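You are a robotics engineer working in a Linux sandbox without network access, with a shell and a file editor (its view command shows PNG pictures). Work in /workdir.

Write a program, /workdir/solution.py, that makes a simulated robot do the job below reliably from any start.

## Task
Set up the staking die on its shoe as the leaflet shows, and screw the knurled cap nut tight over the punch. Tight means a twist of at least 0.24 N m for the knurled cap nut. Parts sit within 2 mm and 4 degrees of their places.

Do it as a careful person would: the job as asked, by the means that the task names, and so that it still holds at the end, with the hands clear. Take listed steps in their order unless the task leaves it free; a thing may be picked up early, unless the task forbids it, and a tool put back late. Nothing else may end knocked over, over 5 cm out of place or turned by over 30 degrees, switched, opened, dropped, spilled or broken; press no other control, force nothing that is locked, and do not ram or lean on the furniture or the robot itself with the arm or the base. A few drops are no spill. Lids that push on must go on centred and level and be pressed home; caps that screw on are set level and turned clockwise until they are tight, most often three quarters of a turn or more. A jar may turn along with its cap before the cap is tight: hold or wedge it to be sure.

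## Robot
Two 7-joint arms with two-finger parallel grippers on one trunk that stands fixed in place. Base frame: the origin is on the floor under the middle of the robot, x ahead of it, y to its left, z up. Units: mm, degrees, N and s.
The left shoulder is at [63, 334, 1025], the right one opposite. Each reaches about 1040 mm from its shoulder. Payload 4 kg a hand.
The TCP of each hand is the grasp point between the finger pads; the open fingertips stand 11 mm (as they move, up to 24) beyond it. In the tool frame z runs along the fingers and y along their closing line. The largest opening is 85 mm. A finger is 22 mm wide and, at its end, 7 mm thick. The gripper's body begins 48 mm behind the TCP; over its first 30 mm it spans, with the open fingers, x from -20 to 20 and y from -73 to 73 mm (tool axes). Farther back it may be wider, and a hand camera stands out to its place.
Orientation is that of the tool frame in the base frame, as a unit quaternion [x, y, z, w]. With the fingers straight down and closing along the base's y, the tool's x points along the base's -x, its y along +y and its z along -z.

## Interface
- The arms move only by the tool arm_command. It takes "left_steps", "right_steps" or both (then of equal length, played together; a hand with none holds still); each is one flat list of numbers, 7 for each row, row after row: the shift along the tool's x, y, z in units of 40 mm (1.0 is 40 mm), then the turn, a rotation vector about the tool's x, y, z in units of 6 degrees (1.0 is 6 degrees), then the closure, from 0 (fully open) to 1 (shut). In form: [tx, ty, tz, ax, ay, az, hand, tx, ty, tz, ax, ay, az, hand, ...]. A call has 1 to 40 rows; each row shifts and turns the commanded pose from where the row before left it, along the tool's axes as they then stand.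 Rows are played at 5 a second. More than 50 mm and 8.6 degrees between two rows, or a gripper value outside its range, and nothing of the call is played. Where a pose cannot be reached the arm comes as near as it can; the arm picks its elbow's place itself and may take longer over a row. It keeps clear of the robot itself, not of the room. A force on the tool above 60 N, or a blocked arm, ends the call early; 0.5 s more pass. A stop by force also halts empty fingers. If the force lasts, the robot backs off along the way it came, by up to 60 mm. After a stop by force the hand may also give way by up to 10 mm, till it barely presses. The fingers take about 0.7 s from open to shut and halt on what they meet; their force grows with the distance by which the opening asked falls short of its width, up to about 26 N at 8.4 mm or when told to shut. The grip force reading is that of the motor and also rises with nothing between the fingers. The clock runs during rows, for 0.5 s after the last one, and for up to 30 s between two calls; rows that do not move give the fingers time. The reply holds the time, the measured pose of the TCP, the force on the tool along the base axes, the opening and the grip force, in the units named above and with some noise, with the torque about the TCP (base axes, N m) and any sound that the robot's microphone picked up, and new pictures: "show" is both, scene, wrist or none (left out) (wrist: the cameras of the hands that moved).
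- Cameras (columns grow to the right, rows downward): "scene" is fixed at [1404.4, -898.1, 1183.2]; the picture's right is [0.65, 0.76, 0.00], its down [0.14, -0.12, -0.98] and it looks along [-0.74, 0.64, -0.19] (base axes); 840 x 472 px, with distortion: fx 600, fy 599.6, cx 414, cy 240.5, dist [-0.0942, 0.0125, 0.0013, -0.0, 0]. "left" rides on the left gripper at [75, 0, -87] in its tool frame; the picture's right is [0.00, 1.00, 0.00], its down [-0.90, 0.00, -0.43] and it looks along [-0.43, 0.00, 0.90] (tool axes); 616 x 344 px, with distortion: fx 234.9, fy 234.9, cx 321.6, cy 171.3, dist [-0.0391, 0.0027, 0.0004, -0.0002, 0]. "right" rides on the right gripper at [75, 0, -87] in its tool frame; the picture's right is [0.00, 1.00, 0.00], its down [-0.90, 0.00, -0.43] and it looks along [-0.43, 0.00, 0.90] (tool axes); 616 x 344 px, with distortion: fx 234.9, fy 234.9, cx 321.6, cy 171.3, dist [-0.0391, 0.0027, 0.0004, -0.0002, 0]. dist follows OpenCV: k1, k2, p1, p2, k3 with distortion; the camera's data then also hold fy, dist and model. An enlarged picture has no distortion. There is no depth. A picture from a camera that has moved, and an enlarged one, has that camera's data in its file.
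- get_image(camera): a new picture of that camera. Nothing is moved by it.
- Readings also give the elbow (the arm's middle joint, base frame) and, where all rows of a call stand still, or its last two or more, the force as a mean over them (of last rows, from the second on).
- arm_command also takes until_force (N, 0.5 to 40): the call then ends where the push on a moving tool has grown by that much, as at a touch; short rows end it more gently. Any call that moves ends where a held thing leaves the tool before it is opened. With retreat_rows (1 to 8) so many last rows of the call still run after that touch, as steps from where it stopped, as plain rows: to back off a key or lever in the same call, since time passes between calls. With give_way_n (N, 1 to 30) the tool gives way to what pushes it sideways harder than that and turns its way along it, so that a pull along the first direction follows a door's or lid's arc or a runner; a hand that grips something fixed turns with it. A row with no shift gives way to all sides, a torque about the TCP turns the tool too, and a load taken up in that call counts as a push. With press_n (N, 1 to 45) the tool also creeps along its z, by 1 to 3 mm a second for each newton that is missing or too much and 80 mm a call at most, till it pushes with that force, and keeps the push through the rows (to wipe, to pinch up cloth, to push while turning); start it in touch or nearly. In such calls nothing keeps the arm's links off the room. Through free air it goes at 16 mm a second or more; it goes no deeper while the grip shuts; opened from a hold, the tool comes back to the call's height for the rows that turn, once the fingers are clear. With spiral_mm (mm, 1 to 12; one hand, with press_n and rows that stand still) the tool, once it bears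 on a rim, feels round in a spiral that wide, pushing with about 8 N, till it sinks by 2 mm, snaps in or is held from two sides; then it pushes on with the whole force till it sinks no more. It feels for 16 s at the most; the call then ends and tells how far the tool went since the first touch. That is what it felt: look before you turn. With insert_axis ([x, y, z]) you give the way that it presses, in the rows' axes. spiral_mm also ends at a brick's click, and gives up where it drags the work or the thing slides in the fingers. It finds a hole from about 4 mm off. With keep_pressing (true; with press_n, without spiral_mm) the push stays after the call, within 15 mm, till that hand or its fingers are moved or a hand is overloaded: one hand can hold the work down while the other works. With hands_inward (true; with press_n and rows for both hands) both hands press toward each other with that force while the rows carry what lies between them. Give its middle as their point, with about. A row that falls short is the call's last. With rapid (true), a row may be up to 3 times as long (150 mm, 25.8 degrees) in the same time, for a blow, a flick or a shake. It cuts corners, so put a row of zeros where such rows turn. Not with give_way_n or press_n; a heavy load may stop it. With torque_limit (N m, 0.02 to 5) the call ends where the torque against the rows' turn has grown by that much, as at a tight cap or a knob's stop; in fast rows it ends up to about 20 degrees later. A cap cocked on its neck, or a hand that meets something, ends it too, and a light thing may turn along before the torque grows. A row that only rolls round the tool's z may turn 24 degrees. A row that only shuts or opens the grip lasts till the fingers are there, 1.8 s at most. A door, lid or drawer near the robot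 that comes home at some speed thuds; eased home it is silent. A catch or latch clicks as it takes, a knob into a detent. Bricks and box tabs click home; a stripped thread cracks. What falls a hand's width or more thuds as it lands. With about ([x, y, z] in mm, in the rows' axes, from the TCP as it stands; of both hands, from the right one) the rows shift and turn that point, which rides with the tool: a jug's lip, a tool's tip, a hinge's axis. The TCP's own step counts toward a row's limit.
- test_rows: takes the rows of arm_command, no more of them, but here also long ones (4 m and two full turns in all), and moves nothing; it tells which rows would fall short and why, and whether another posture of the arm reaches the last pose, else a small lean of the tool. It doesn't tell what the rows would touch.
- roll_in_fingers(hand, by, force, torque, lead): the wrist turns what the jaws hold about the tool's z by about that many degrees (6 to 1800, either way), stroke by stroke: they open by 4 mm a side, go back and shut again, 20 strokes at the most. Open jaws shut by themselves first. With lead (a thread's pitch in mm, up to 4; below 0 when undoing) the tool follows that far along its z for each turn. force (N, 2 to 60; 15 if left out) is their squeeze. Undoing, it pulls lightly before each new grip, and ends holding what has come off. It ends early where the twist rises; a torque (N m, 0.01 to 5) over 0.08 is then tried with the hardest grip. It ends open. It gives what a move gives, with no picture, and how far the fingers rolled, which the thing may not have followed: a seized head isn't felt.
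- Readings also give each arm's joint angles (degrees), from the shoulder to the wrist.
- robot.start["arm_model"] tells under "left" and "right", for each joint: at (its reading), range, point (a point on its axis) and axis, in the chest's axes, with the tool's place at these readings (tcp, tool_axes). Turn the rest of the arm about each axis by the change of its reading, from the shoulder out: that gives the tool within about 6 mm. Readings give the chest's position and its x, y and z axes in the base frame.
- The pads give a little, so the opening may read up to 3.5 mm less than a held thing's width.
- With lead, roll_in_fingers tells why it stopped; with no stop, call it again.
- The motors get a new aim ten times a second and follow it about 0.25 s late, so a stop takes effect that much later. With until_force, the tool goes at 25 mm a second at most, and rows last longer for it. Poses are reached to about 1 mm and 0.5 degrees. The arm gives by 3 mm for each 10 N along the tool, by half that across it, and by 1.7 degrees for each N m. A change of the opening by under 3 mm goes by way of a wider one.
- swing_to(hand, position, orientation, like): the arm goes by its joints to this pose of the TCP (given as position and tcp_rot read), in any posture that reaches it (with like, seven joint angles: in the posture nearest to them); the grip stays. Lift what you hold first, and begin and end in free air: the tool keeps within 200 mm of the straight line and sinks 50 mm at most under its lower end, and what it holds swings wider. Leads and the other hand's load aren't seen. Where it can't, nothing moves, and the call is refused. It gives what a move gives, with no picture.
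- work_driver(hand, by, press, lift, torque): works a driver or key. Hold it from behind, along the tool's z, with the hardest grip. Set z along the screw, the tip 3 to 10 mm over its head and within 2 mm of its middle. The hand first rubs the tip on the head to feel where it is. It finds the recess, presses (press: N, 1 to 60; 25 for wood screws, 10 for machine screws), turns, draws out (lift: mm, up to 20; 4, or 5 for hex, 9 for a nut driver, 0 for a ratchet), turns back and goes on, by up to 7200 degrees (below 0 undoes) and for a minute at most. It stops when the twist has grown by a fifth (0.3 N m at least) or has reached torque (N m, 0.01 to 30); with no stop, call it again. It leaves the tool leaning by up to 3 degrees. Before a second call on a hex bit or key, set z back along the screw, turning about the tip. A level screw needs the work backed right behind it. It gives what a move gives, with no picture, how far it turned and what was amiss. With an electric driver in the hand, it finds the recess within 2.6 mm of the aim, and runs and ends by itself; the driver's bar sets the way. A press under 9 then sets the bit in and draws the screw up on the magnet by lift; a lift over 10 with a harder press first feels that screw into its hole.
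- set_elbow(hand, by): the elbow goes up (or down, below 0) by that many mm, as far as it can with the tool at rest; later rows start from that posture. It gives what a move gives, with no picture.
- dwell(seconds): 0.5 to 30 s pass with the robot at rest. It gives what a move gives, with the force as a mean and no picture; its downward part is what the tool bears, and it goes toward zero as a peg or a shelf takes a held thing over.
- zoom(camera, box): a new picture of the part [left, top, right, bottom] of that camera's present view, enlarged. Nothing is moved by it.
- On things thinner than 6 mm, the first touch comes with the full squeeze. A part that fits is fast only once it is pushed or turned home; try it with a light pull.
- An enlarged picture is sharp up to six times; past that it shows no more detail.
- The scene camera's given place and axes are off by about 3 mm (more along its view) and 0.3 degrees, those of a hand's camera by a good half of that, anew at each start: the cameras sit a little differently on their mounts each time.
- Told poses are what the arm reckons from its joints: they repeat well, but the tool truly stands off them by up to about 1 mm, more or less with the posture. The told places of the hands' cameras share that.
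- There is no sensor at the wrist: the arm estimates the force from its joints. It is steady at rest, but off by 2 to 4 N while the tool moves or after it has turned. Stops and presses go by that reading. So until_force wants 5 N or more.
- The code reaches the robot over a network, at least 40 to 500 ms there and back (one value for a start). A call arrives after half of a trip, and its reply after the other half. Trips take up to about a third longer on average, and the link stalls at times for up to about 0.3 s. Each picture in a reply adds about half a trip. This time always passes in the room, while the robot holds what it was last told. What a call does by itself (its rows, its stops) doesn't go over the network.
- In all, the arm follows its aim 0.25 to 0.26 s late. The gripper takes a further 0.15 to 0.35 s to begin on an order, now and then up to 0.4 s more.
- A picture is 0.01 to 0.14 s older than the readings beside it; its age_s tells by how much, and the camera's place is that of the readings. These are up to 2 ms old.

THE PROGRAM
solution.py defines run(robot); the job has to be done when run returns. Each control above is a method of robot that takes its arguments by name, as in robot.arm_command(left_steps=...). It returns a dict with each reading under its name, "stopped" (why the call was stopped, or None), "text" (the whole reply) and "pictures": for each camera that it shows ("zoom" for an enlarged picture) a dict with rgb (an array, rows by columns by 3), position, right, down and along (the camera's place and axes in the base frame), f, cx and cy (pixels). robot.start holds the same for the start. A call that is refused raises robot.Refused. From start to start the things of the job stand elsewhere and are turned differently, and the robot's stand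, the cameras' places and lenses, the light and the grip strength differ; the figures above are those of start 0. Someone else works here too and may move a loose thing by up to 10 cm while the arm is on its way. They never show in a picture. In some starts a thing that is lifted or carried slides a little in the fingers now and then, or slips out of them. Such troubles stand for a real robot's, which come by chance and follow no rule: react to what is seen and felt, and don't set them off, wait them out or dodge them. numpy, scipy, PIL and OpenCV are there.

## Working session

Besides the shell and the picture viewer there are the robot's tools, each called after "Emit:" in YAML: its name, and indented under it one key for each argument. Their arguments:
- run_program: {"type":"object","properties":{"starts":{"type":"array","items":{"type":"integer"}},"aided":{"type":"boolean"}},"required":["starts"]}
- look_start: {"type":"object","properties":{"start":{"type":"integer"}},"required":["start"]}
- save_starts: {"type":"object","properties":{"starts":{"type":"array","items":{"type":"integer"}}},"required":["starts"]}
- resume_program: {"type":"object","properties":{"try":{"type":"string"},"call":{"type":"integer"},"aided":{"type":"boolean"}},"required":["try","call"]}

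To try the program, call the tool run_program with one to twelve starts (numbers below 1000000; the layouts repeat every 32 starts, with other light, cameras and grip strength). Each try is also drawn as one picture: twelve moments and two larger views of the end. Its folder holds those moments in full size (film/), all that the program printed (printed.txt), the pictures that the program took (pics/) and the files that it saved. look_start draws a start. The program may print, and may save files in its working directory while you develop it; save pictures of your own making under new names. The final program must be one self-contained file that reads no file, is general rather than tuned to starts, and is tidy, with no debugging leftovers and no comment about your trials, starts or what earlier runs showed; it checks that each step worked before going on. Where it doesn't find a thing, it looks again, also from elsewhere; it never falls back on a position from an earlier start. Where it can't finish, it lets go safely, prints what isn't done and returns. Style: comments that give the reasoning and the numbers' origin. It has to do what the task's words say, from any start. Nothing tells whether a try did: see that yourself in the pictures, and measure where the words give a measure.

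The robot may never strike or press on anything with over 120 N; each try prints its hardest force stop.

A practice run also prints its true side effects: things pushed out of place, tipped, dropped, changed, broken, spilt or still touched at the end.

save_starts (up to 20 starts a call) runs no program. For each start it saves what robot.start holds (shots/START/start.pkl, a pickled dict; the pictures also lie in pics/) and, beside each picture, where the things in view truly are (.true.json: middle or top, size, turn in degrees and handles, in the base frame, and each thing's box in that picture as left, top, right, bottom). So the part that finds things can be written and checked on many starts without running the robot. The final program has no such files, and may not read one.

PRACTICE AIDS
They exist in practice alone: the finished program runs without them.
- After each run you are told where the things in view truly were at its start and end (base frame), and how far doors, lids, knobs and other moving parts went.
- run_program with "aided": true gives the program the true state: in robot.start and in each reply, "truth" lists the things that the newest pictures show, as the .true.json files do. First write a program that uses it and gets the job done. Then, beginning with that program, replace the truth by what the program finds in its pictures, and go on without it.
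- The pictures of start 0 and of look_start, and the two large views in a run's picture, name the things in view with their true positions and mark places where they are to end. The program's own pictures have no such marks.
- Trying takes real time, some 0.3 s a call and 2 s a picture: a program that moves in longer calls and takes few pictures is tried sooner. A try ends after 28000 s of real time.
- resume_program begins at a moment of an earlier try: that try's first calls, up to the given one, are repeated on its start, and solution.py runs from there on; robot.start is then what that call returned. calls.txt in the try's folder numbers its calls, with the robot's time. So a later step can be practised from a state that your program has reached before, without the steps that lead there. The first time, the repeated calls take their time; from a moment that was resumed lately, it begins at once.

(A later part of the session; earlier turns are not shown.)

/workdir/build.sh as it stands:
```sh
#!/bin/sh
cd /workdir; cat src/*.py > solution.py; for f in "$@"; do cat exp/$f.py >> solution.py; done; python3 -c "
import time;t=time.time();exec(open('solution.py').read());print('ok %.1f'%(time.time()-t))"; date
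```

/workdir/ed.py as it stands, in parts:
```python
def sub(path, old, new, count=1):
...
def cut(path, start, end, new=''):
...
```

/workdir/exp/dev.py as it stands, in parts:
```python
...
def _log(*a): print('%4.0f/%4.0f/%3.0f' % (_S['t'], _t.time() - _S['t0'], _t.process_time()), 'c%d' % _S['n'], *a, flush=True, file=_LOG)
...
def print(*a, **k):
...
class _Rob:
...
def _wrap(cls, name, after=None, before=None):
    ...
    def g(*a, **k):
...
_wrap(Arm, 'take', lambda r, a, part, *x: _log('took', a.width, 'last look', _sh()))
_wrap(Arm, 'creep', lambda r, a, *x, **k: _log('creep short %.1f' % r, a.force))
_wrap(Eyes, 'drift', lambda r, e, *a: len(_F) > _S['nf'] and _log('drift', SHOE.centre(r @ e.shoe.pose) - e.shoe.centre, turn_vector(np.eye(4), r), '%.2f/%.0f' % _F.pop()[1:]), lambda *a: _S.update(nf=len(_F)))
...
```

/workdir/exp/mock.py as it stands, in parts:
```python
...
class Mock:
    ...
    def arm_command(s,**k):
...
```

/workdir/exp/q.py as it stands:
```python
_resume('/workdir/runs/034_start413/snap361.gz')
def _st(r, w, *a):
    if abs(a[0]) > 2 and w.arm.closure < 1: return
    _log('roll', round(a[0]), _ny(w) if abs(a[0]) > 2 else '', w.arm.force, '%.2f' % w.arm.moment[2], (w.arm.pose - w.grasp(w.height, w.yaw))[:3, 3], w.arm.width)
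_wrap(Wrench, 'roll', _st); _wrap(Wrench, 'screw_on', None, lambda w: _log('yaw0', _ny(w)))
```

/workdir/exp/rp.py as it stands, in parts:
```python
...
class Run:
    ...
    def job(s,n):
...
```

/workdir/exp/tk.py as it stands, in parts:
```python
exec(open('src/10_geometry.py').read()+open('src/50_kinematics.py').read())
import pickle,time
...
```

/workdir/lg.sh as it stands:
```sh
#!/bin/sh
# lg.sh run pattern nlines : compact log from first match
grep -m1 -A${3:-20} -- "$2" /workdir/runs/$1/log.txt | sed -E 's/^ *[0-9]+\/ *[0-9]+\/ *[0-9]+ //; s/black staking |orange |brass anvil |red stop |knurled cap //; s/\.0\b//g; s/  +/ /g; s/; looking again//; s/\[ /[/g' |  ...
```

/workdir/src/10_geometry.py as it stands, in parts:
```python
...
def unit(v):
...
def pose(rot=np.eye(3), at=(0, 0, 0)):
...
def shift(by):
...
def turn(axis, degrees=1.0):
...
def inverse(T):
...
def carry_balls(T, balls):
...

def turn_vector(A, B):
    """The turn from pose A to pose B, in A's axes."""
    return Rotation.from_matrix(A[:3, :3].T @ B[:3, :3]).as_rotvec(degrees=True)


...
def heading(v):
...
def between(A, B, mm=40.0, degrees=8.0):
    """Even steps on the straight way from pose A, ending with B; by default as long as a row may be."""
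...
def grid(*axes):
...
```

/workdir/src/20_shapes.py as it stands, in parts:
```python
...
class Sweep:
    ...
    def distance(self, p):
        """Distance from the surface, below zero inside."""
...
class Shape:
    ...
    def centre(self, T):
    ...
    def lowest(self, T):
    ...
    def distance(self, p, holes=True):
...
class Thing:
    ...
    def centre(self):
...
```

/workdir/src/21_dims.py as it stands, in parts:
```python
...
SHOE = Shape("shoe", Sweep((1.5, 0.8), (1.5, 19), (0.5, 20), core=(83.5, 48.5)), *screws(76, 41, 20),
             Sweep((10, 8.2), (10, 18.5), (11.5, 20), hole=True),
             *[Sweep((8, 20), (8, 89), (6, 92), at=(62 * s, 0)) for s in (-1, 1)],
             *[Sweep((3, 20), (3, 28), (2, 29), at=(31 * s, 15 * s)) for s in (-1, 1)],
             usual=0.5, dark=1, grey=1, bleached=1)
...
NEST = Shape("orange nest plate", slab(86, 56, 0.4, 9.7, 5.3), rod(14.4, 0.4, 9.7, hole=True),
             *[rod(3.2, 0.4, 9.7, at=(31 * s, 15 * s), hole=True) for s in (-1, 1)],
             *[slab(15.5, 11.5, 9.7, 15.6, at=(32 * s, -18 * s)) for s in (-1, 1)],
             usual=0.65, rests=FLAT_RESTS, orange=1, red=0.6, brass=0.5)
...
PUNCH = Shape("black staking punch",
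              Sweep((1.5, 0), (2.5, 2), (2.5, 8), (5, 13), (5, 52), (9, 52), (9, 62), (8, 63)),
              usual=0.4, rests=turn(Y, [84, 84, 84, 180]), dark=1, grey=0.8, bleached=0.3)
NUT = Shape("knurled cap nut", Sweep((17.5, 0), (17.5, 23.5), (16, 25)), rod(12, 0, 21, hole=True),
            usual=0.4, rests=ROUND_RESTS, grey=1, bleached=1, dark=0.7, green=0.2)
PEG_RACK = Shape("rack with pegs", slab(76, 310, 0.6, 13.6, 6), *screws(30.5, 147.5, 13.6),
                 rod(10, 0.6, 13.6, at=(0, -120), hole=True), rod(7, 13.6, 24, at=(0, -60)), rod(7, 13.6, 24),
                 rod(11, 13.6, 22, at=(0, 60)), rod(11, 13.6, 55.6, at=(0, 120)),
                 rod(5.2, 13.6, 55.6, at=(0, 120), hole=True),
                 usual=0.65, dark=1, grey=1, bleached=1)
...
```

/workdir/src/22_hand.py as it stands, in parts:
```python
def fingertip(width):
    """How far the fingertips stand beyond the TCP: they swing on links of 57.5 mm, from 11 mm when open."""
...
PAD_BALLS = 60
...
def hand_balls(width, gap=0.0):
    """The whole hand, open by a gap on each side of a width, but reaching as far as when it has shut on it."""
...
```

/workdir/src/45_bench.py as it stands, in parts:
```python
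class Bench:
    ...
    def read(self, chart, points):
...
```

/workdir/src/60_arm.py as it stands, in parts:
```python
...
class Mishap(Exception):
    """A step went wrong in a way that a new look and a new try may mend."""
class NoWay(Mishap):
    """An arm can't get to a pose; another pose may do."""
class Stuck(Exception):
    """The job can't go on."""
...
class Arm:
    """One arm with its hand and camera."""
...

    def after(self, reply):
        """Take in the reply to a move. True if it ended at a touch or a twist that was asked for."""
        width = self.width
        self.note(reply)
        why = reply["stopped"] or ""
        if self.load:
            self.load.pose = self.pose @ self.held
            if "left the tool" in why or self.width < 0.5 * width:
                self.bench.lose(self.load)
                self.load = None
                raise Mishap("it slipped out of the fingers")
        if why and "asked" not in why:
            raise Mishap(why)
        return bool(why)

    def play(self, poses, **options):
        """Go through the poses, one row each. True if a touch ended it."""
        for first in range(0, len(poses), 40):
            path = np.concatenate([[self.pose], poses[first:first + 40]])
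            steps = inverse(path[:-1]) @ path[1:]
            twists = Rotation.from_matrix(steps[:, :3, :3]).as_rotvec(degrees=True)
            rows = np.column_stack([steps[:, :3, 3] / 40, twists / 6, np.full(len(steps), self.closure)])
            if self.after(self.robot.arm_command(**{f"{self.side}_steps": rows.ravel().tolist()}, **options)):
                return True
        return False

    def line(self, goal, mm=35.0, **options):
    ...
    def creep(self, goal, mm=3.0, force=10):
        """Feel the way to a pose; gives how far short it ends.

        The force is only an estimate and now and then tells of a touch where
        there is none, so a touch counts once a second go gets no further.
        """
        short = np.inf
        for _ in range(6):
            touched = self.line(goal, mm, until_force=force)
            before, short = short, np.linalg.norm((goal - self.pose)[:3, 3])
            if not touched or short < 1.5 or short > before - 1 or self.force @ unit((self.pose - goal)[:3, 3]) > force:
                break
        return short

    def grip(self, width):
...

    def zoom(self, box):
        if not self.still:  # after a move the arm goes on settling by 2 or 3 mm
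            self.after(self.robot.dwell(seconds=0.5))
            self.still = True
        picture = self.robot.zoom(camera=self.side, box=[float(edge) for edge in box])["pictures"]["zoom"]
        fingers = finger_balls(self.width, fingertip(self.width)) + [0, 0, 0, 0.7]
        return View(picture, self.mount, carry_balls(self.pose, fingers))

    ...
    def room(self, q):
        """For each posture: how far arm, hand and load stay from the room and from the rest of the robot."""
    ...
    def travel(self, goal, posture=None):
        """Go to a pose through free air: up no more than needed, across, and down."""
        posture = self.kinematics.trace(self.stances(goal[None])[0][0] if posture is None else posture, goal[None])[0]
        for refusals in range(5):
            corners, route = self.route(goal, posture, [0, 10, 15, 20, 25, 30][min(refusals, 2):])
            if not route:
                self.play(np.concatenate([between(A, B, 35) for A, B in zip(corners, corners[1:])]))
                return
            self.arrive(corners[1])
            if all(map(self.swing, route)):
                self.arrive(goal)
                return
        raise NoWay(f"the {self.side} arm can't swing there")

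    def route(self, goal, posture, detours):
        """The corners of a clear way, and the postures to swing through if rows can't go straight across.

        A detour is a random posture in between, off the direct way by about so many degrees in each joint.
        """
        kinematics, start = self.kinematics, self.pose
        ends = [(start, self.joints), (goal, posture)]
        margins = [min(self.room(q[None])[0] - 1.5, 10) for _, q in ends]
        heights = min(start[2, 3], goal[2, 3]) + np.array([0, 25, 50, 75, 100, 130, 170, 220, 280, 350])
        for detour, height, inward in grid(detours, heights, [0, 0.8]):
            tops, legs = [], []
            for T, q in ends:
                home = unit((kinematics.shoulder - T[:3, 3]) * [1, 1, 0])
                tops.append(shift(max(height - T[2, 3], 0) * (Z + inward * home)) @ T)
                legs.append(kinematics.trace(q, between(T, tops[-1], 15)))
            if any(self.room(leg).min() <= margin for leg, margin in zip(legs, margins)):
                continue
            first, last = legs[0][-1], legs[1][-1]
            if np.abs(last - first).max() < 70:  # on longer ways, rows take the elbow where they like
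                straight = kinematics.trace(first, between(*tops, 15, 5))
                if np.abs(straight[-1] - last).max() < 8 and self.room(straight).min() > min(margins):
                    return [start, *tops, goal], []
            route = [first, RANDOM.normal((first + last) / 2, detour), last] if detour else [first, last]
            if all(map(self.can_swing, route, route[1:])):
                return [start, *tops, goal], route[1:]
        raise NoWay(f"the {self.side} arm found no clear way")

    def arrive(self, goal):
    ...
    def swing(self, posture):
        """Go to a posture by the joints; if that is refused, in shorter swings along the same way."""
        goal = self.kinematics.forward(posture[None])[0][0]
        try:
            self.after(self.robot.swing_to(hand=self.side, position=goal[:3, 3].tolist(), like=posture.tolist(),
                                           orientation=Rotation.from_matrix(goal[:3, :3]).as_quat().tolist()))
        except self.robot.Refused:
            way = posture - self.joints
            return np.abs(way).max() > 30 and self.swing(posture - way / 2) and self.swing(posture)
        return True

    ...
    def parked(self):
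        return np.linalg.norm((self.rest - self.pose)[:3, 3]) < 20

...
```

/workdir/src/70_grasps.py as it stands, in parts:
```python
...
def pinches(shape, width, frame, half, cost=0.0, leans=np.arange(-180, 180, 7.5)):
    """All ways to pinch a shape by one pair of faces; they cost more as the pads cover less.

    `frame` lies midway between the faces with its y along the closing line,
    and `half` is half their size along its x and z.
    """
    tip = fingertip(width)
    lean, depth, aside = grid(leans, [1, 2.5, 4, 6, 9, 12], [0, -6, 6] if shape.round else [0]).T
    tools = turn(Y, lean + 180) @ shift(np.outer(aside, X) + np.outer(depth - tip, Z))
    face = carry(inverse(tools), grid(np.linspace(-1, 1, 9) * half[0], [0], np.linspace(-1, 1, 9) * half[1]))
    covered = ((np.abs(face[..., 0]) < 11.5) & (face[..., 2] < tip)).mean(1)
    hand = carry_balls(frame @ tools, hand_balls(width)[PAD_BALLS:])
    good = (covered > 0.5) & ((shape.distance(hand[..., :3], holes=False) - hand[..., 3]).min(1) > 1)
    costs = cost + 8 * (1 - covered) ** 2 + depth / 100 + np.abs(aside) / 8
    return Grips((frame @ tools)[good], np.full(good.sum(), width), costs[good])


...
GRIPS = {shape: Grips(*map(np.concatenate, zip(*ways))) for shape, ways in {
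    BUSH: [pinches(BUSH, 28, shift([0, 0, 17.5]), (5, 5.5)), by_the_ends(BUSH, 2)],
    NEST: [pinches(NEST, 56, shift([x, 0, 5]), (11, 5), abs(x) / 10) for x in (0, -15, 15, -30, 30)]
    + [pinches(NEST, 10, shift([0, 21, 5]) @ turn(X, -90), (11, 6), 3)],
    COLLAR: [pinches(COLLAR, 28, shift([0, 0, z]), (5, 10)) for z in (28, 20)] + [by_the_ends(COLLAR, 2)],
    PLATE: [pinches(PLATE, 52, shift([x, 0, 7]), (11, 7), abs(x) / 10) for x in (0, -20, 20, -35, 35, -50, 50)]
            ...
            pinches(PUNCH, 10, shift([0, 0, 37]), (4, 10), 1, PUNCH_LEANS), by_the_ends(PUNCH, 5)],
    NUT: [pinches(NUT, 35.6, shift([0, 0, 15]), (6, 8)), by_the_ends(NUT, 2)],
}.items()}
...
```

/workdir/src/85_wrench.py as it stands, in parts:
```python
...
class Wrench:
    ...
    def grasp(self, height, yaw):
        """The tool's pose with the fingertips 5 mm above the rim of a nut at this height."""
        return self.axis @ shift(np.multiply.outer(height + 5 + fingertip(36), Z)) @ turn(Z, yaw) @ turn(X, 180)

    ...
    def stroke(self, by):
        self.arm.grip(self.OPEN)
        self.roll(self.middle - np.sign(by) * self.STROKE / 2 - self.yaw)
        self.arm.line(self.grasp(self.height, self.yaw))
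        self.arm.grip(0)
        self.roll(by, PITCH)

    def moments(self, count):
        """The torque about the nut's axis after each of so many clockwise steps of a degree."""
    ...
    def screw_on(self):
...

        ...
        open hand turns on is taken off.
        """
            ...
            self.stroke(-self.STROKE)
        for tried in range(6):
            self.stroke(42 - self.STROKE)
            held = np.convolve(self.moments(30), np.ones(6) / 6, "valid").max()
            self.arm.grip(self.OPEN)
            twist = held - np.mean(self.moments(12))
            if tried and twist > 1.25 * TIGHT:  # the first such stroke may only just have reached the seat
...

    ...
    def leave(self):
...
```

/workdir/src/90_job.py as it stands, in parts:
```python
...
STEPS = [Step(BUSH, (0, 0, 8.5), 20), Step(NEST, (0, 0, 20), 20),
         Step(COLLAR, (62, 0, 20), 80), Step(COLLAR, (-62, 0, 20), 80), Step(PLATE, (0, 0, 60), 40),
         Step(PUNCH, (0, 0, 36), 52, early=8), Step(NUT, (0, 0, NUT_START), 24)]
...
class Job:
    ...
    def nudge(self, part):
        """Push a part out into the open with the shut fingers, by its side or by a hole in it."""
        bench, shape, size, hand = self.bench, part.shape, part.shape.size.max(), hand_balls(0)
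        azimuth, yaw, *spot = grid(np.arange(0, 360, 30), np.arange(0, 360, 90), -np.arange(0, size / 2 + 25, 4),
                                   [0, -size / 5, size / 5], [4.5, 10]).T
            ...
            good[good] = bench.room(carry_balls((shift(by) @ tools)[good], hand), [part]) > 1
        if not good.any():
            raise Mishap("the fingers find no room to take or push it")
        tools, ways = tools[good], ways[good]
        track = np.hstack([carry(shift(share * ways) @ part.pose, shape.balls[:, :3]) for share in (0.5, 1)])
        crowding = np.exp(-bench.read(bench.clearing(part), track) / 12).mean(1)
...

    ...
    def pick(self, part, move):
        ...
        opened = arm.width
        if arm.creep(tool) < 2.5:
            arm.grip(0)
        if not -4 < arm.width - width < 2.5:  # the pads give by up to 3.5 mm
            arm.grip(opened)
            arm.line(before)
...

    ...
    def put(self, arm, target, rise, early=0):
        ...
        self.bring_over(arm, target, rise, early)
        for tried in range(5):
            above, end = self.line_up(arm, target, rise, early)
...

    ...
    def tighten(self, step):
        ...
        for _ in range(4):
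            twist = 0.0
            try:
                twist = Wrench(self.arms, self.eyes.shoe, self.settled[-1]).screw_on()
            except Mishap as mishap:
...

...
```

```bash
cd /workdir && sed -i 's/grid(detours, heights, \[0, 0.8\])/grid(detours, heights, [0, 0.8, 2])/' src/60_arm.py; export OMP_NUM_THREADS=1; time python3 exp/t10.py 2>&1 | sed -n '8,12p'
```

```text
[ 18.  60.   0.  84. -86.  74. -37.] bench 8@-93 trunk 72 other 381 ok
real	0m2.137s
user	0m2.002s
sys	0m0.104s
```

```bash
cd /workdir && ./build.sh dev
```

```text
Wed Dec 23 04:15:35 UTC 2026
```

Emit:
run_program:
  starts: [424,425,426,432,433,437,419,421,422,423,427,428]
  aided: true

```text
start 424: the program ran to its end; ended at 883 s after 493 calls; force stops 0; side effects: none; picture: runs/037_start424/film.png
truly, at the start (base frame, mm): brass anvil bush middle [637.0, 66.0, 752.0], turned -162.0 degrees; orange nest plate middle [428.0, -99.0, 748.0], turned 103.0 degrees; punch plate middle [412.0, 91.0, 767.0], turned 94.0 degrees; black staking punch middle [865.0, -136.0, 747.0], turned 103.0 degrees; red stop collar middle [768.0, -153.0, 760.0], turned -84.0 degrees; red stop collar middle [542.0, -180.0, 760.0], turned 165.0 degrees; knurled cap nut middle [692.0, -80.0, 766.0], turned 113.0 degrees; leaflet middle [775.0, 225.0, 873.0], turned -39.0 degrees
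truly, at the end (base frame, mm): brass anvil bush middle [580.0, -7.0, 760.0], turned -173.0 degrees; orange nest plate middle [580.0, -7.0, 768.0], turned 135.0 degrees; punch plate middle [580.0, -7.0, 814.0], turned 135.0 degrees; red stop collar middle [624.0, -51.0, 780.0], turned -98.0 degrees; red stop collar middle [536.0, 37.0, 780.0], turned 170.0 degrees; knurled cap nut middle [580.0, -7.0, 830.0], turned 110.0 degrees
Done: the die is set up, and the cap nut is home and stands a twist of 0.43 N m.

start 425: the program ran to its end; ended at 1378 s after 899 calls; force stops 0; side effects: none; picture: runs/037_start425/film.png
truly, at the start (base frame, mm): brass anvil bush middle [550.0, -15.0, 752.0], turned -27.0 degrees; orange nest plate middle [345.0, -91.0, 755.0], turned 104.0 degrees; punch plate middle [445.0, 18.0, 762.0], turned -92.0 degrees; black staking punch middle [785.0, 116.0, 753.0], turned 67.0 degrees; red stop collar middle [605.0, 206.0, 760.0], turned 127.0 degrees; red stop collar middle [630.0, -59.0, 760.0], turned -175.0 degrees; knurled cap nut middle [775.0, -129.0, 760.0], turned 82.0 degrees; leaflet middle [607.0, 363.0, 873.0], turned 2.0 degrees
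truly, at the end (base frame, mm): brass anvil bush middle [565.0, 55.0, 760.0], turned -61.0 degrees; orange nest plate middle [565.0, 55.0, 768.0], turned -180.0 degrees; punch plate middle [565.0, 55.0, 814.0], turned 180.0 degrees; black staking punch middle [565.0, 55.0, 807.0], turned 117.0 degrees; red stop collar middle [503.0, 55.0, 780.0], turned 100.0 degrees; red stop collar middle [627.0, 55.0, 780.0], turned -137.0 degrees; knurled cap nut middle [565.0, 55.0, 830.0], turned 28.0 degrees
Done: the die is set up, and the cap nut is home and stands a twist of 0.34 N m.

start 426: the program ran to its end; ended at 1184 s after 588 calls; force stops 0; side effects: none; picture: runs/037_start426/film.png
truly, at the start (base frame, mm): brass anvil bush middle [579.0, 77.0, 752.0], turned -109.0 degrees; orange nest plate middle [472.0, 62.0, 759.0], turned 154.0 degrees; punch plate middle [526.0, 274.0, 758.0], turned 0.0 degrees; black staking punch middle [889.0, 137.0, 747.0], turned -63.0 degrees; red stop collar middle [775.0, 148.0, 774.0], turned -108.0 degrees; red stop collar middle [696.0, -13.0, 760.0], turned 102.0 degrees; knurled cap nut middle [686.0, 69.0, 752.0], turned 33.0 degrees; leaflet middle [605.0, 450.0, 873.0], turned -7.0 degrees
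truly, at the end (base frame, mm): brass anvil bush middle [615.0, 155.0, 760.0], turned -128.0 degrees; orange nest plate middle [615.0, 155.0, 768.0], turned 0.0 degrees; punch plate middle [615.0, 155.0, 814.0], turned 0.0 degrees; red stop collar middle [553.0, 155.0, 780.0], turned 133.0 degrees; red stop collar middle [677.0, 155.0, 780.0], turned 158.0 degrees; knurled cap nut middle [615.0, 155.0, 830.0], turned 25.0 degrees
Done: the die is set up, and the cap nut is home and stands a twist of 0.43 N m.

start 432: the program ran to its end; ended at 972 s after 439 calls; force stops 0; side effects: none; picture: runs/037_start432/film.png
truly, at the start (base frame, mm): brass anvil bush middle [727.0, -7.0, 752.0], turned 33.0 degrees; orange nest plate middle [465.0, 14.0, 748.0], turned -162.0 degrees; punch plate middle [348.0, 191.0, 765.0], turned 111.0 degrees; black staking punch middle [618.0, 172.0, 754.0], turned -93.0 degrees; red stop collar middle [560.0, -60.0, 760.0], turned 73.0 degrees; red stop collar middle [605.0, -16.0, 754.0], turned -90.0 degrees; knurled cap nut middle [438.0, 240.0, 752.0], turned -140.0 degrees; leaflet middle [502.0, 417.0, 873.0], turned 3.0 degrees
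truly, at the end (base frame, mm): brass anvil bush middle [515.0, 105.0, 760.0], turned 19.0 degrees; orange nest plate middle [515.0, 105.0, 768.0], turned 180.0 degrees; punch plate middle [515.0, 105.0, 814.0], turned 0.0 degrees; black staking punch middle [515.0, 105.0, 807.0], turned -20.0 degrees; red stop collar middle [577.0, 105.0, 780.0], turned 80.0 degrees; red stop collar middle [453.0, 105.0, 780.0], turned -38.0 degrees; knurled cap nut middle [515.0, 105.0, 830.0], turned 173.0 degrees; leaflet middle [502.0, 417.0, 873.0], turned 3.0 degrees
Done: the die is set up, and the cap nut is home and stands a twist of 0.52 N m.

start 433: the program ran to its end; ended at 1545 s after 678 calls; force stops 0; side effects: none; picture: runs/037_start433/film.png
truly, at the start (base frame, mm): brass anvil bush middle [449.0, -82.0, 752.0], turned -111.0 degrees; orange nest plate middle [576.0, -51.0, 748.0], turned 178.0 degrees; punch plate middle [409.0, -5.0, 764.0], turned -179.0 degrees; black staking punch middle [619.0, 95.0, 747.0], turned 3.0 degrees; red stop collar middle [756.0, -2.0, 760.0], turned -167.0 degrees; red stop collar middle [548.0, 195.0, 760.0], turned -40.0 degrees; knurled cap nut middle [688.0, -104.0, 759.0], turned 87.0 degrees; leaflet middle [569.0, 371.0, 873.0], turned 12.0 degrees
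truly, at the end (base frame, mm): brass anvil bush middle [515.0, 105.0, 760.0], turned -67.0 degrees; orange nest plate middle [515.0, 105.0, 768.0], turned -180.0 degrees; punch plate middle [515.0, 105.0, 814.0], turned 180.0 degrees; black staking punch middle [515.0, 105.0, 807.0], turned -173.0 degrees; red stop collar middle [577.0, 105.0, 780.0], turned -174.0 degrees; red stop collar middle [453.0, 105.0, 780.0], turned -65.0 degrees; knurled cap nut middle [515.0, 105.0, 830.0], turned 143.0 degrees
Done: the die is set up, and the cap nut is home and stands a twist of 0.44 N m.

start 437: the program ran to its end; ended at 893 s after 452 calls; force stops 0; side effects: none; picture: runs/037_start437/film.png
truly, at the start (base frame, mm): brass anvil bush middle [651.0, -93.0, 753.0], turned 36.0 degrees; orange nest plate middle [364.0, -42.0, 758.0], turned -66.0 degrees; punch plate middle [513.0, 128.0, 767.0], turned -19.0 degrees; black staking punch middle [678.0, -291.0, 747.0], turned -55.0 degrees; red stop collar middle [407.0, -150.0, 760.0], turned 48.0 degrees; red stop collar middle [498.0, -129.0, 760.0], turned 133.0 degrees; knurled cap nut middle [531.0, -184.0, 758.0], turned 48.0 degrees
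truly, at the end (base frame, mm): brass anvil bush middle [580.0, -7.0, 760.0], turned 42.0 degrees; orange nest plate middle [580.0, -7.0, 768.0], turned -45.0 degrees; punch plate middle [580.0, -7.0, 814.0], turned -45.0 degrees; black staking punch middle [580.0, -7.0, 807.0], turned -178.0 degrees; red stop collar middle [624.0, -51.0, 780.0], turned 88.0 degrees; red stop collar middle [536.0, 37.0, 780.0], turned 130.0 degrees; knurled cap nut middle [580.0, -7.0, 830.0], turned 21.0 degrees
Done: the die is set up, and the cap nut is home and stands a twist of 0.43 N m.

start 419: the program ran to its end; ended at 877 s after 442 calls; force stops 0; side effects: none; picture: runs/037_start419/film.png
truly, at the start (base frame, mm): brass anvil bush middle [547.0, 19.0, 752.0], turned 30.0 degrees; orange nest plate middle [631.0, -31.0, 748.0], turned 161.0 degrees; punch plate middle [508.0, 245.0, 757.0], turned -1.0 degrees; black staking punch middle [791.0, -27.0, 747.0], turned -19.0 degrees; red stop collar middle [631.0, 227.0, 760.0], turned 99.0 degrees; red stop collar middle [800.0, 274.0, 754.0], turned -89.0 degrees; knurled cap nut middle [696.0, 171.0, 766.0], turned -43.0 degrees; leaflet middle [633.0, 401.0, 873.0], turned 3.0 degrees
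truly, at the end (base frame, mm): brass anvil bush middle [565.0, 155.0, 760.0], turned 43.0 degrees; orange nest plate middle [565.0, 155.0, 768.0], turned 180.0 degrees; punch plate middle [565.0, 155.0, 814.0], turned 0.0 degrees; black staking punch middle [565.0, 155.0, 807.0], turned 69.0 degrees; red stop collar middle [503.0, 155.0, 780.0], turned 64.0 degrees; red stop collar middle [627.0, 155.0, 780.0], turned -143.0 degrees; knurled cap nut middle [565.0, 155.0, 830.0], turned -58.0 degrees
Done: the die is set up, and the cap nut is home and stands a twist of 0.37 N m.

start 421: the program ran to its end; ended at 938 s after 449 calls; force stops 0; side effects: none; picture: runs/037_start421/film.png
truly, at the start (base frame, mm): brass anvil bush middle [509.0, -64.0, 752.0], turned 143.0 degrees; orange nest plate middle [617.0, -53.0, 748.0], turned -29.0 degrees; punch plate middle [386.0, 153.0, 760.0], turned -9.0 degrees; black staking punch middle [659.0, 197.0, 747.0], turned 118.0 degrees; red stop collar middle [759.0, 198.0, 760.0], turned 103.0 degrees; red stop collar middle [822.0, 73.0, 760.0], turned -81.0 degrees; knurled cap nut middle [694.0, -164.0, 752.0], turned -48.0 degrees; leaflet middle [550.0, 344.0, 873.0], turned 1.0 degrees
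truly, at the end (base frame, mm): brass anvil bush middle [565.0, 55.0, 760.0], turned 148.0 degrees; orange nest plate middle [565.0, 55.0, 768.0], turned 0.0 degrees; punch plate middle [565.0, 55.0, 814.0], turned 0.0 degrees; black staking punch middle [565.0, 55.0, 807.0], turned 58.0 degrees; red stop collar middle [503.0, 55.0, 780.0], turned 36.0 degrees; red stop collar middle [627.0, 55.0, 780.0], turned -52.0 degrees; knurled cap nut middle [565.0, 55.0, 830.0], turned -71.0 degrees
Done: the die is set up, and the cap nut is home and stands a twist of 0.51 N m.

start 422: the program ran to its end; ended at 899 s after 516 calls; force stops 0; side effects: none; picture: runs/037_start422/film.png
truly, at the start (base frame, mm): brass anvil bush middle [587.0, -12.0, 752.0], turned -92.0 degrees; orange nest plate middle [518.0, -76.0, 748.0], turned 88.0 degrees; punch plate middle [520.0, 164.0, 757.0], turned -160.0 degrees; black staking punch middle [598.0, -93.0, 747.0], turned 79.0 degrees; red stop collar middle [418.0, -19.0, 766.0], turned 78.0 degrees; red stop collar middle [802.0, 13.0, 754.0], turned -90.0 degrees; knurled cap nut middle [791.0, 154.0, 752.0], turned -134.0 degrees; leaflet middle [542.0, 352.0, 873.0], turned -2.0 degrees
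truly, at the end (base frame, mm): brass anvil bush middle [565.0, 55.0, 760.0], turned -110.0 degrees; orange nest plate middle [565.0, 55.0, 768.0], turned -180.0 degrees; punch plate middle [565.0, 55.0, 814.0], turned 180.0 degrees; black staking punch middle [565.0, 55.0, 807.0], turned 73.0 degrees; red stop collar middle [627.0, 55.0, 780.0], turned 132.0 degrees; red stop collar middle [503.0, 55.0, 780.0], turned -114.0 degrees; knurled cap nut middle [565.0, 55.0, 830.0], turned -150.0 degrees; leaflet middle [542.0, 352.0, 873.0], turned -2.0 degrees
Done: the die is set up, and the cap nut is home and stands a twist of 0.40 N m.

start 423: the program ran to its end; ended at 961 s after 495 calls; force stops 0; side effects: none; picture: runs/037_start423/film.png
truly, at the start (base frame, mm): brass anvil bush middle [776.0, -34.0, 753.0], turned 143.0 degrees; orange nest plate middle [380.0, -85.0, 762.0], turned 86.0 degrees; punch plate middle [450.0, 118.0, 762.0], turned -104.0 degrees; black staking punch middle [588.0, -108.0, 747.0], turned 18.0 degrees; red stop collar middle [684.0, -149.0, 760.0], turned -19.0 degrees; red stop collar middle [746.0, 195.0, 760.0], turned -91.0 degrees; knurled cap nut middle [637.0, -38.0, 752.0], turned -143.0 degrees; leaflet middle [582.0, 349.0, 873.0], turned 7.0 degrees
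truly, at the end (base frame, mm): brass anvil bush middle [565.0, 55.0, 760.0], turned 126.0 degrees; orange nest plate middle [565.0, 55.0, 768.0], turned -180.0 degrees; punch plate middle [565.0, 55.0, 814.0], turned 180.0 degrees; black staking punch middle [564.0, 55.0, 807.0], turned 175.0 degrees; red stop collar middle [503.0, 55.0, 780.0], turned -12.0 degrees; red stop collar middle [627.0, 55.0, 780.0], turned -96.0 degrees; knurled cap nut middle [565.0, 55.0, 830.0], turned -164.0 degrees
Done: the die is set up, and the cap nut is home and stands a twist of 0.65 N m.

start 427: the program ran to its end; ended at 1058 s after 514 calls; force stops 0; side effects: none; picture: runs/037_start427/film.png
truly, at the start (base frame, mm): brass anvil bush middle [739.0, 71.0, 752.0], turned -17.0 degrees; orange nest plate middle [453.0, -67.0, 748.0], turned -115.0 degrees; punch plate middle [516.0, 171.0, 766.0], turned 175.0 degrees; black staking punch middle [761.0, -152.0, 747.0], turned 54.0 degrees; red stop collar middle [608.0, -201.0, 774.0], turned 66.0 degrees; red stop collar middle [519.0, -171.0, 760.0], turned 102.0 degrees; knurled cap nut middle [658.0, 78.0, 752.0], turned -111.0 degrees; scorched impeller middle [787.0, -313.0, 756.0], turned -45.0 degrees
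truly, at the end (base frame, mm): brass anvil bush middle [580.0, -7.0, 760.0], turned -46.0 degrees; orange nest plate middle [580.0, -7.0, 768.0], turned -45.0 degrees; punch plate middle [580.0, -7.0, 814.0], turned 135.0 degrees; red stop collar middle [536.0, 37.0, 780.0], turned -179.0 degrees; red stop collar middle [624.0, -51.0, 780.0], turned -61.0 degrees; knurled cap nut middle [580.0, -7.0, 830.0], turned -154.0 degrees
Done: the die is set up, and the cap nut is home and stands a twist of 0.42 N m.

start 428: the program ran to its end; ended at 982 s after 495 calls; force stops 0; side effects: none; picture: runs/037_start428/film.png
truly, at the start (base frame, mm): brass anvil bush middle [642.0, -4.0, 752.0], turned 63.0 degrees; orange nest plate middle [517.0, 204.0, 748.0], turned -33.0 degrees; punch plate middle [400.0, 125.0, 768.0], turned 90.0 degrees; black staking punch middle [624.0, 223.0, 747.0], turned 95.0 degrees; red stop collar middle [713.0, 34.0, 774.0], turned -61.0 degrees; red stop collar middle [478.0, -102.0, 760.0], turned 86.0 degrees; knurled cap nut middle [572.0, 10.0, 752.0], turned 76.0 degrees; leaflet middle [630.0, 388.0, 873.0], turned -5.0 degrees
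truly, at the end (base frame, mm): brass anvil bush middle [565.0, 105.0, 760.0], turned 85.0 degrees; orange nest plate middle [565.0, 105.0, 768.0], turned 0.0 degrees; punch plate middle [565.0, 105.0, 814.0], turned 0.0 degrees; black staking punch middle [565.0, 105.0, 807.0], turned 146.0 degrees; red stop collar middle [503.0, 105.0, 780.0], turned -108.0 degrees; red stop collar middle [627.0, 105.0, 780.0], turned 94.0 degrees; knurled cap nut middle [565.0, 105.0, 830.0], turned 51.0 degrees
Done: the die is set up, and the cap nut is home and stands a twist of 0.44 N m.
```

```bash
cd /workdir; ./ms.sh 037; grep -c REFUSED runs/037*/log.txt | cut -d: -f2 | tr '\n' ' '; grep FORCE runs/037*/log.txt | cut -c15-18,40- | head
```

```text
419: 431 twist 0.37 left [26.0];
421: 439 twist 0.51 left [32.0];
422: 183 collar: moved;505 twist 0.40 left [26.0];
423: 181 collar: slip;240 plate: slip;485 twist 0.65 left [32.0];
424: 171 collar: moved;180 no collar;261 ST;483 twist 0.43 right [28.0];
425: 147   says ['heard: thud'];147 collar: slip;157 no collar;2x 246 plate: nohold;308 ST;724 twist 0.19 left [30.0];889 twist 0.34 left [2.0];
426: 105 nest: slip;3x 277 punch: slip;338 no punch;355 ST;578 twist 0.43 left [28.0];
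427: 146 collar: slip;156 no collar;215 collar: slip;502 twist 0.42 right [28.0];
428: 145   says ['heard: thud'];145 collar: slip;165 collar: moved;174 no collar;484 twist 0.44 left [32.0];
432: 427 twist 0.52 left [34.0];
433: 206 plate: slip;264 punch: it was hemmed in and has been pushed aside;275 no punch;299 punch: it was hemmed in and has been pushed aside;309 no punch;333 punch: it was hemmed in and has been pushed aside;345 no punch;367 punch: it was hemmed in and has been pushed aside;378 no punch;398 punch: it was hemmed in and has been pushed aside;408 no punch;422 ST;429 punch: slip;445 ST;666 twist 0.44 left [26.0];
437: 442 twist 0.43 right [31.0];
0 0 0 0 0 0 0 2 0 1 1 0 
```

```bash
cd /workdir && ./lg.sh 037_start425 "inspect punch plate" 18 125 | grep -v drift; grep -E "moments|twist" runs/037_start425/log.txt | sed -E 's/^.*moments//; s/ +/ /g' | paste - - ; echo; ./lg.sh 037_start433 "inspect black" 75 125 | grep -E "True|plan|slip"; ./lg.sh 037_start426 "inspect black" 45 125 | grep -E "True|plan|stop"
```

```text
c239 inspect punch plate True [445.1 17. 761.2] y88 t17.6 0.78/1246 0.78/1246 [([445, 18, 762], 18)]
c239 plan left cost 4.2 w24 lean 10 th 7 
c244 creep short 3.1 [-0.3 1.4 4.8]
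c246 >> punch plate: the fingers did not get hold of it
c255 inspect punch plate True [445.2 16.9 760.8] y88 t17.4 0.80/1295 0.80/1295 [([445, 17, 762], 18)]
c255 plan left cost 4.5 w24 lean 17 th 0 
c261 creep short 2.8 [2.1 0.8 3.6]
c263 >> punch plate: the fingers did not get hold of it
c274 inspect punch plate True [445.4 17. 761.1] y88 t17.4 0.80/1283 0.80/1283 [([445, 17, 762], 18)]
c274 plan left cost 5.2 w52 lean 17 th 0 
c279 creep short 1.3 [0. 1.1 0.5]
c280 took 52 last look 0.67/496
c281 creep short 0.9 [0.8 0.3 -1.8]
c286 load shift [1.1 0.9 -0.2] turn [0.6 -0.1 -0.1] [566.3 53.8 853.6] y-0 t0.6 0.57/365 0.57/365 [([567, 54, 855], 1)]
c289 creep short 1.2 [-0.3 0.9 1.3]
c300 inspect punch plate True [564.9 54.8 813.8] y-0 t0.6 0.79/1204 0.79/1204 [([565, 55, 814], 0)]
 [27 33 45 64 46 49 45 45 58 82]	 [39 39 47 41]
 [35 41 17 55 58 53 47 50 62 66]	 [35 41 40 44]
 [34 38 34 45 57 67 54 51 54 65]	 [31 32 36 47]
 [41 36 34 39 57 72 49 57 51 64]	 [37 44 49 51]
 [39 38 41 33 42 55 54 60 55 54]	 [41 49 41 45]
 [46 44 36 35 46 57 56 53 61 61]	 [43 41 41 42]
1169/1472/ 95 c724 twist 0.19 left [30.0]	 [44 38 25 24 26 53 60 57 61 48]
 [28 26 34 33]	 [30 32 35 31 37 51 64 58 51 47]
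 [36 28 43 34]	 [38 37 33 27 24 50 69 49 47 44]
 [25 34 25 34]	1362/1667/ 98 c889 twist 0.34 left [2.0]
1374/1677/100 c898 >> Done: the die is set up, and the cap nut is home and stands a twist of 0.34 N m.	

c256 inspect punch True [618.4 94.3 746.6] y-87 t84.2 0.52/221 0.50/211 [([619, 95, 747], 84)]
c291 inspect punch True [621.4 54.6 746.7] y-79 t84.3 0.57/253 0.57/253 [([621, 55, 747], 84)]
c325 inspect punch True [621.7 96.7 746.7] y-80 t84.4 0.55/237 0.54/237 [([622, 97, 747], 84)]
c359 inspect punch True [621.4 60.4 746.7] y-81 t84.5 0.57/251 0.56/242 [([621, 61, 747], 84)]
c392 inspect punch True [620.1 21.5 746.7] y-81 t84.4 0.59/263 0.59/262 [([620, 22, 747], 84)]
c422 inspect punch True [623.5 67. 746.6] y-91 t84.3 0.60/269 0.59/267 [([624, 67, 747], 84)]
c422 plan left cost 10.9 w63 lean 16 th 90 STATION [460. -20. 746.5] y90 t84
c429 >> punch: it slipped out of the fingers
c445 inspect punch True [623.7 72.7 746.6] y-89 t84.3 0.59/264 0.59/263 [([624, 73, 747], 84)]
c445 plan left cost 17.4 w63 lean 16 th 90 STATION [572. -64. 746.5] y-45 t84
c470 inspect punch True [570. -64.4 746.6] y-45 t84.4 0.60/271 0.60/266 [([570, -64, 747], 84)]
c470 plan right cost 0.9 w18 lean 2 th 83 
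c500 inspect punch True [514.2 104.3 807.3] y92 t0.1 0.62/169 0.62/166 [([514, 105, 807], 0)]
c508 inspect nut True [687.6 -104. 758.6] y-57 t25.7 0.57/282 0.56/275 [([688, -104, 759], 25)]
c508 plan right cost 0.4 w36 lean 11 th 15 
c532 inspect nut True [514.6 104.4 836.4] y45 t0.8 0.65/349 0.64/345 [([515, 105, 836], 0)]
c269 inspect punch True [888.5 136.1 747.2] y-153 t84.2 0.50/210 0.50/210 [([889, 137, 747], 84)]
c269 plan left cost 2.3 w18 lean 32 th 52 
c293 inspect punch True [887.6 136.7 747.2] y-149 t84.2 0.58/256 0.58/256 [([888, 137, 747], 84)]
c293 plan left cost 3.3 w18 lean 22 th 68 
c317 inspect punch True [880.5 99.2 747.2] y-130 t84.1 0.57/252 0.56/246 [([881, 100, 747], 84)]
c317 plan right cost 3.3 w18 lean 47 th 38 
c328 stop stopped (right hand): the held thing lef [597.8, 153, 926.6] [-0.6, 2.8, 1.4]
c355 inspect punch True [658.7 43. 747.2] y-26 t84.3 0.57/248 0.56/247 [([660, 43, 747], 84)]
c355 plan left cost 9.2 w63 lean 6 th 90 STATION [560. 36. 747.1] y135 t84
c383 inspect punch True [560.5 36.6 747.2] y135 t84.3 0.57/251 0.56/248 [([561, 37, 747], 84)]
c383 plan right cost 0.9 w18 lean 2 th 82 
c410 inspect punch True [614.2 154.2 808.1] y118 t0.2 0.64/176 0.51/130 [([615, 154, 807], 0)]
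c419 inspect nut True [685.6 68.7 752.9] y-112 t0.3 0.56/290 0.53/269 [([686, 69, 752], 0)]
c419 plan left cost 0.4 w36 lean 0 th 0 
```

```bash
cd /workdir && python3 - <<'E'
from ed import *
sub('src/70_grasps.py','hand = carry_balls(frame @ tools, hand_balls(width)[PAD_BALLS:])','hand = carry_balls(frame @ tools, np.vstack([hand_balls(width)[PAD_BALLS:], hand_balls(width, 2)[:PAD_BALLS]]))')
sub('src/85_wrench.py','''        for tried in range(6):
''','''        twist = 0.0
        for tried in range(6):
''')
sub('src/85_wrench.py','twist = held - np.mean(self.moments(12))','twist = max(twist, held - np.mean(self.moments(12)))')
sub('src/85_wrench.py','''        self.arm.grip(0)
''','''        if not self.arm.pinch(NUT_WIDTH):
            self.leave()
            raise Mishap("it is not between the fingers")
''')
sub('src/85_wrench.py','fingertip(36)','fingertip(NUT_WIDTH)')
sub('src/70_grasps.py','pinches(NUT, 35.6,','pinches(NUT, NUT_WIDTH,')
sub('src/21_dims.py','PEG_RACK = ','NUT_WIDTH = 35.6  # over its knurl\nPEG_RACK = ')
sub('src/60_arm.py','''    def zoom(self, box):''','''    def pinch(self, width):
        """Shut the fingers; True if they halt on something that wide. The pads give by up to 3.5 mm."""
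        self.grip(0)
        return -4 < self.width - width < 2.5

    def zoom(self, box):''')
sub('src/90_job.py','''        if arm.creep(tool) < 2.5:
            arm.grip(0)
        if not -4 < arm.width - width < 2.5:  # the pads give by up to 3.5 mm
''','''        if arm.creep(tool) > 3 or not arm.pinch(width):
''')
# refusals
sub('src/60_arm.py','''    def after(self, reply):
        """Take in the reply to a move. True if it ended at a touch or a twist that was asked for."""
        width = self.width
''','''    def call(self, control, **arguments):
        try:
            return control(**arguments)
        except self.robot.Refused as refusal:
            raise NoWay(f"the robot refused: {refusal}") from refusal

    def move(self, control, **arguments):
        """Make a move and take in the reply. True if it ended at a touch that was asked for."""
        width, reply = self.width, self.call(control, **arguments)
''')
sub('src/60_arm.py','if self.after(self.robot.arm_command(**{f"{self.side}_steps": rows.ravel().tolist()}, **options)):','if self.move(self.robot.arm_command, **{f"{self.side}_steps": rows.ravel().tolist()}, **options):')
sub('src/60_arm.py','self.after(self.robot.dwell(seconds=0.5))','self.move(self.robot.dwell, seconds=0.5)')
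sub('src/60_arm.py','self.robot.zoom(camera=self.side, box=[float(edge) for edge in box])','self.call(self.robot.zoom, camera=self.side, box=[float(edge) for edge in box])')
cut('src/60_arm.py','            self.after(self.robot.swing_to','            way = posture','''            self.move(self.robot.swing_to, hand=self.side, position=goal[:3, 3].tolist(), like=posture.tolist(),
                      orientation=Rotation.from_matrix(goal[:3, :3]).as_quat().tolist())
        except NoWay:
''')
cut('src/60_arm.py','''            if not route:
''','    def route','''            if route:
                self.arrive(corners[1])
                if all(map(self.swing, route)):
                    self.arrive(goal)
            else:
                self.play(np.concatenate([between(A, B, 35) for A, B in zip(corners, corners[1:])]))
            if apart(self.pose, goal) < 8 and np.linalg.norm(turn_vector(self.pose, goal)) < 4:
                return
        raise NoWay(f"the {self.side} arm does not get there")

''')
sub('src/60_arm.py','for refusals in range(5)','for tried in range(5)');sub('src/60_arm.py','min(refusals, 2)','min(tried, 2)')
sub('src/10_geometry.py','def turn_vector(A, B):','''def apart(A, B):
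    return np.linalg.norm((A - B)[:3, 3])


def turn_vector(A, B):''')
sub('src/60_arm.py','np.linalg.norm((goal - self.pose)[:3, 3])','apart(self.pose, goal)',0)
sub('src/60_arm.py','np.linalg.norm((self.rest - self.pose)[:3, 3])','apart(self.pose, self.rest)')
# nudge: two lengths
cut('src/90_job.py','        azimuth, yaw, *spot = grid','        if not good.any()','''        azimuth, yaw, far, *spot = grid(np.arange(0, 360, 30), np.arange(0, 360, 90), [50, 100],
                                        -np.arange(0, size / 2 + 25, 4), [0, -size / 5, size / 5], [4.5, 10]).T
        ahead = shift([*part.centre[:2], shape.lowest(part.pose) + fingertip(0)]) @ turn(Z, azimuth + along)
        tools, ways = ahead @ shift(np.transpose(spot)) @ turn(Z, yaw) @ turn(X, 180), far[:, None] * ahead[:, :3, 0]
        fingers = carry_balls(inverse(part.pose) @ shift([0 * ways, 10 * unit(ways)]) @ tools, hand[:PAD_BALLS])
        before, soon = (shape.distance(fingers[..., :3]) - fingers[..., 3]).min(-1)
        good = (before > 1) & (soon < -2)
        for by in (*np.linspace(0, ways, 6), 20 * Z, 45 * Z):
            good[good] = bench.room(carry_balls((shift(by) @ tools)[good], hand), [part]) > 1
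''')
sub('src/90_job.py','''        azimuth, yaw, far, *spot''','''        along = heading(self.eyes.shoe.pose[:3, 0])  # the lanes between the shoe and the racks run square to it
        azimuth, yaw, far, *spot''')
sub('src/90_job.py','for share in (0.5, 1)])','for share in (0.3, 0.7, 1)])')
sub('exp/dev.py',"_wrap(Arm, 'creep', lambda r, a, *x, **k: _log(","_wrap(Arm, 'creep', lambda r, a, *x, **k: r > 2.2 and _log(")
E
cat > exp/t12.py <<'E'
exec(open('/workdir/exp/rp.py').read())
print({s.name[-5:]:dict(zip(*[x.tolist() for x in np.unique(g.widths,return_counts=True)])) for s,g in GRIPS.items()})
Arm.creep=lambda a,g,**k:(print(g[:3,3].round(),end=' '),a.line(g),0)[2]
for name,sn,sh in(('032_start398',109,NEST),('037_start433',256,PUNCH),('037_start433',291,PUNCH),('037_start433',392,PUNCH)):
  R=Run(name)
  for i in range(2):
    j=R.job(sn);part=[t for t in j.bench.things if t.shape is sh][-1];t=time.time();j.nudge(part);print('%.1fs'%(time.time()-t),end=' ')
  print(part.centre.round(),[t.centre.round() for t in j.bench.things if t.shape in(SHOE,PEG_RACK)])
E
export OMP_NUM_THREADS=1; time python3 exp/t12.py
```

```text
{' bush': {23.5: 18, 28.0: 860}, 'plate': {14.0: 156, 23.6: 44, 52.0: 1350}, 'ollar': {28.0: 1592, 40.0: 18}, 'punch': {10.0: 544, 18.0: 792, 63.0: 18}, 'p nut': {25.0: 18, 35.6: 793}}
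[493.  -1. 774.] [537. -26. 774.] 0.9s [493.  -1. 774.] [537. -26. 774.] 0.8s [549. -33. 748.] [array([616.,  55., 787.]), array([776.,  20., 768.])]
[618. 134. 768.] [618.  34. 768.] 0.3s [618. 134. 768.] [618.  34. 768.] 0.3s [618.  94. 747.] [array([515., 105., 786.]), array([675.,  70., 767.])]
[621.   3. 768.] [621. 103. 768.] 0.3s [621.   3. 774.] [621. 103. 774.] 0.3s [621.  55. 747.] [array([515., 105., 786.]), array([675.,  70., 767.])]
[620.  61. 768.] [620. -39. 768.] 0.4s [620.  61. 768.] [620. -39. 768.] 0.4s [620.  21. 747.] [array([515., 105., 786.]), array([675.,  70., 767.])]
real	0m4.575s
user	0m4.104s
sys	0m0.293s
```

```bash
cd /workdir && sed -i 's/\[4.5, 10\]).T/[4.5, 10, 15.5]).T/' src/90_job.py; export OMP_NUM_THREADS=1; python3 exp/t12.py | tail -4 | cut -c1-100; echo "_resume('/workdir/runs/037_start433/snap256.gz')" > exp/q.py; cat >> exp/q.py <<'E'
def _stop(*a): raise Stuck('test')
Job.tighten = _stop
E
./build.sh dev q
```

```text
[493.  -1. 774.] [537. -26. 774.] 1.1s [493.  -1. 774.] [537. -26. 774.] 1.0s [549. -33. 748.] [arra
[618. 134. 768.] [618.  34. 768.] 0.4s [618. 134. 768.] [618.  34. 768.] 0.4s [618.  94. 747.] [arra
[632.  48. 779.] [582. -38. 779.] 0.4s [632.  48. 779.] [582. -38. 779.] 0.4s [621.  55. 747.] [arra
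[630.  13. 779.] [543. -37. 779.] 0.4s [630.  13. 779.] [543. -37. 779.] 0.4s [620.  21. 747.] [arra
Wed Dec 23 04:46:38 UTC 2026
```

Emit:
resume_program:
  try: "037_start433"
  call: 256
  aided: true

```text
start 433: the program ran to its end; ended at 887 s after 124 calls; force stops 0; side effects: none; picture: runs/038_start433/film.png
truly, at the start (base frame, mm): brass anvil bush middle [449.0, -82.0, 752.0], turned -111.0 degrees; orange nest plate middle [576.0, -51.0, 748.0], turned 178.0 degrees; punch plate middle [409.0, -5.0, 764.0], turned -179.0 degrees; black staking punch middle [619.0, 95.0, 747.0], turned 3.0 degrees; red stop collar middle [756.0, -2.0, 760.0], turned -167.0 degrees; red stop collar middle [548.0, 195.0, 760.0], turned -40.0 degrees; knurled cap nut middle [688.0, -104.0, 759.0], turned 87.0 degrees; leaflet middle [569.0, 371.0, 873.0], turned 12.0 degrees
truly, at the end (base frame, mm): brass anvil bush middle [515.0, 105.0, 760.0], turned -67.0 degrees; orange nest plate middle [515.0, 105.0, 768.0], turned -180.0 degrees; punch plate middle [515.0, 105.0, 814.0], turned 180.0 degrees; red stop collar middle [577.0, 105.0, 780.0], turned -175.0 degrees; red stop collar middle [453.0, 105.0, 780.0], turned -65.0 degrees; knurled cap nut middle [515.0, 105.0, 836.0], turned 166.0 degrees
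Stopped, as test. Not done: tightening the cap nut.
```

```bash
cd /workdir && ./lg.sh 038_start433 "inspect black" 75 125 | grep -E "True|plan|>>|creep"
```

```text
c8 inspect punch True [618.6 94.1 746.6] y-87 t84.3 0.45/182 0.44/175 [([619, 95, 747], 84)]
c8 plan left cost 10.5 w63 lean 6 th 90 STATION [460. -20. 746.5] y90 t84
c16 >> punch: it slipped out of the fingers
c32 inspect punch True [619.1 99.1 746.6] y-86 t84.3 0.51/213 0.50/213 [([619, 100, 747], 84)]
c32 plan left cost 16.3 w63 lean 6 th 90 STATION [572. -64. 746.5] y-45 t84
c45 creep short 2.2 [0. -0.5 0.9]
c56 inspect punch True [572.2 -63.9 746.6] y-44 t84.4 0.56/246 0.56/246 [([572, -64, 747], 84)]
c56 plan right cost 0.9 w18 lean 2 th 83 
c87 inspect punch True [514.8 104. 807.2] y87 t0.2 0.65/175 0.51/130 [([515, 105, 807], 0)]
c95 inspect nut True [687.9 -104.1 758.5] y4 t25.6 0.63/323 0.61/312 [([688, -104, 759], 25)]
c95 plan right cost 0.4 w36 lean 11 th 15 
c109 creep short 2.6 [0.7 -0.7 3.5]
c120 inspect nut True [514.5 104.5 836.5] y-107 t0.4 0.61/325 0.61/323 [([515, 105, 836], 0)]
c120 >> Stopped, as test. Not done: tightening the cap nut.
```

```bash
cd /workdir && cat >> exp/q.py <<'E'
GRIPS[PUNCH].costs[GRIPS[PUNCH].widths == 63] = np.inf
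del STEPS[-1]
E
./build.sh dev q
```

```text
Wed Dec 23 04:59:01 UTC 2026
```

Emit:
resume_program:
  try: "037_start433"
  call: 256
  aided: true

```text
start 433: the program ran to its end; ended at 818 s after 100 calls; force stops 0; side effects: none; picture: runs/039_start433/film.png
truly, at the start (base frame, mm): brass anvil bush middle [449.0, -82.0, 752.0], turned -111.0 degrees; orange nest plate middle [576.0, -51.0, 748.0], turned 178.0 degrees; punch plate middle [409.0, -5.0, 764.0], turned -179.0 degrees; black staking punch middle [619.0, 95.0, 747.0], turned 3.0 degrees; red stop collar middle [756.0, -2.0, 760.0], turned -167.0 degrees; red stop collar middle [548.0, 195.0, 760.0], turned -40.0 degrees; knurled cap nut middle [688.0, -104.0, 759.0], turned 87.0 degrees; leaflet middle [569.0, 371.0, 873.0], turned 12.0 degrees
truly, at the end (base frame, mm): brass anvil bush middle [515.0, 105.0, 760.0], turned -67.0 degrees; orange nest plate middle [515.0, 105.0, 768.0], turned -180.0 degrees; punch plate middle [515.0, 105.0, 814.0], turned 180.0 degrees; black staking punch middle [515.0, 105.0, 807.0], turned 162.0 degrees; red stop collar middle [577.0, 105.0, 780.0], turned -175.0 degrees; red stop collar middle [453.0, 105.0, 780.0], turned -65.0 degrees; knurled cap nut middle [688.0, -104.0, 759.0], turned 87.0 degrees
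Stopped, as test. Not done: tightening the cap nut.
```

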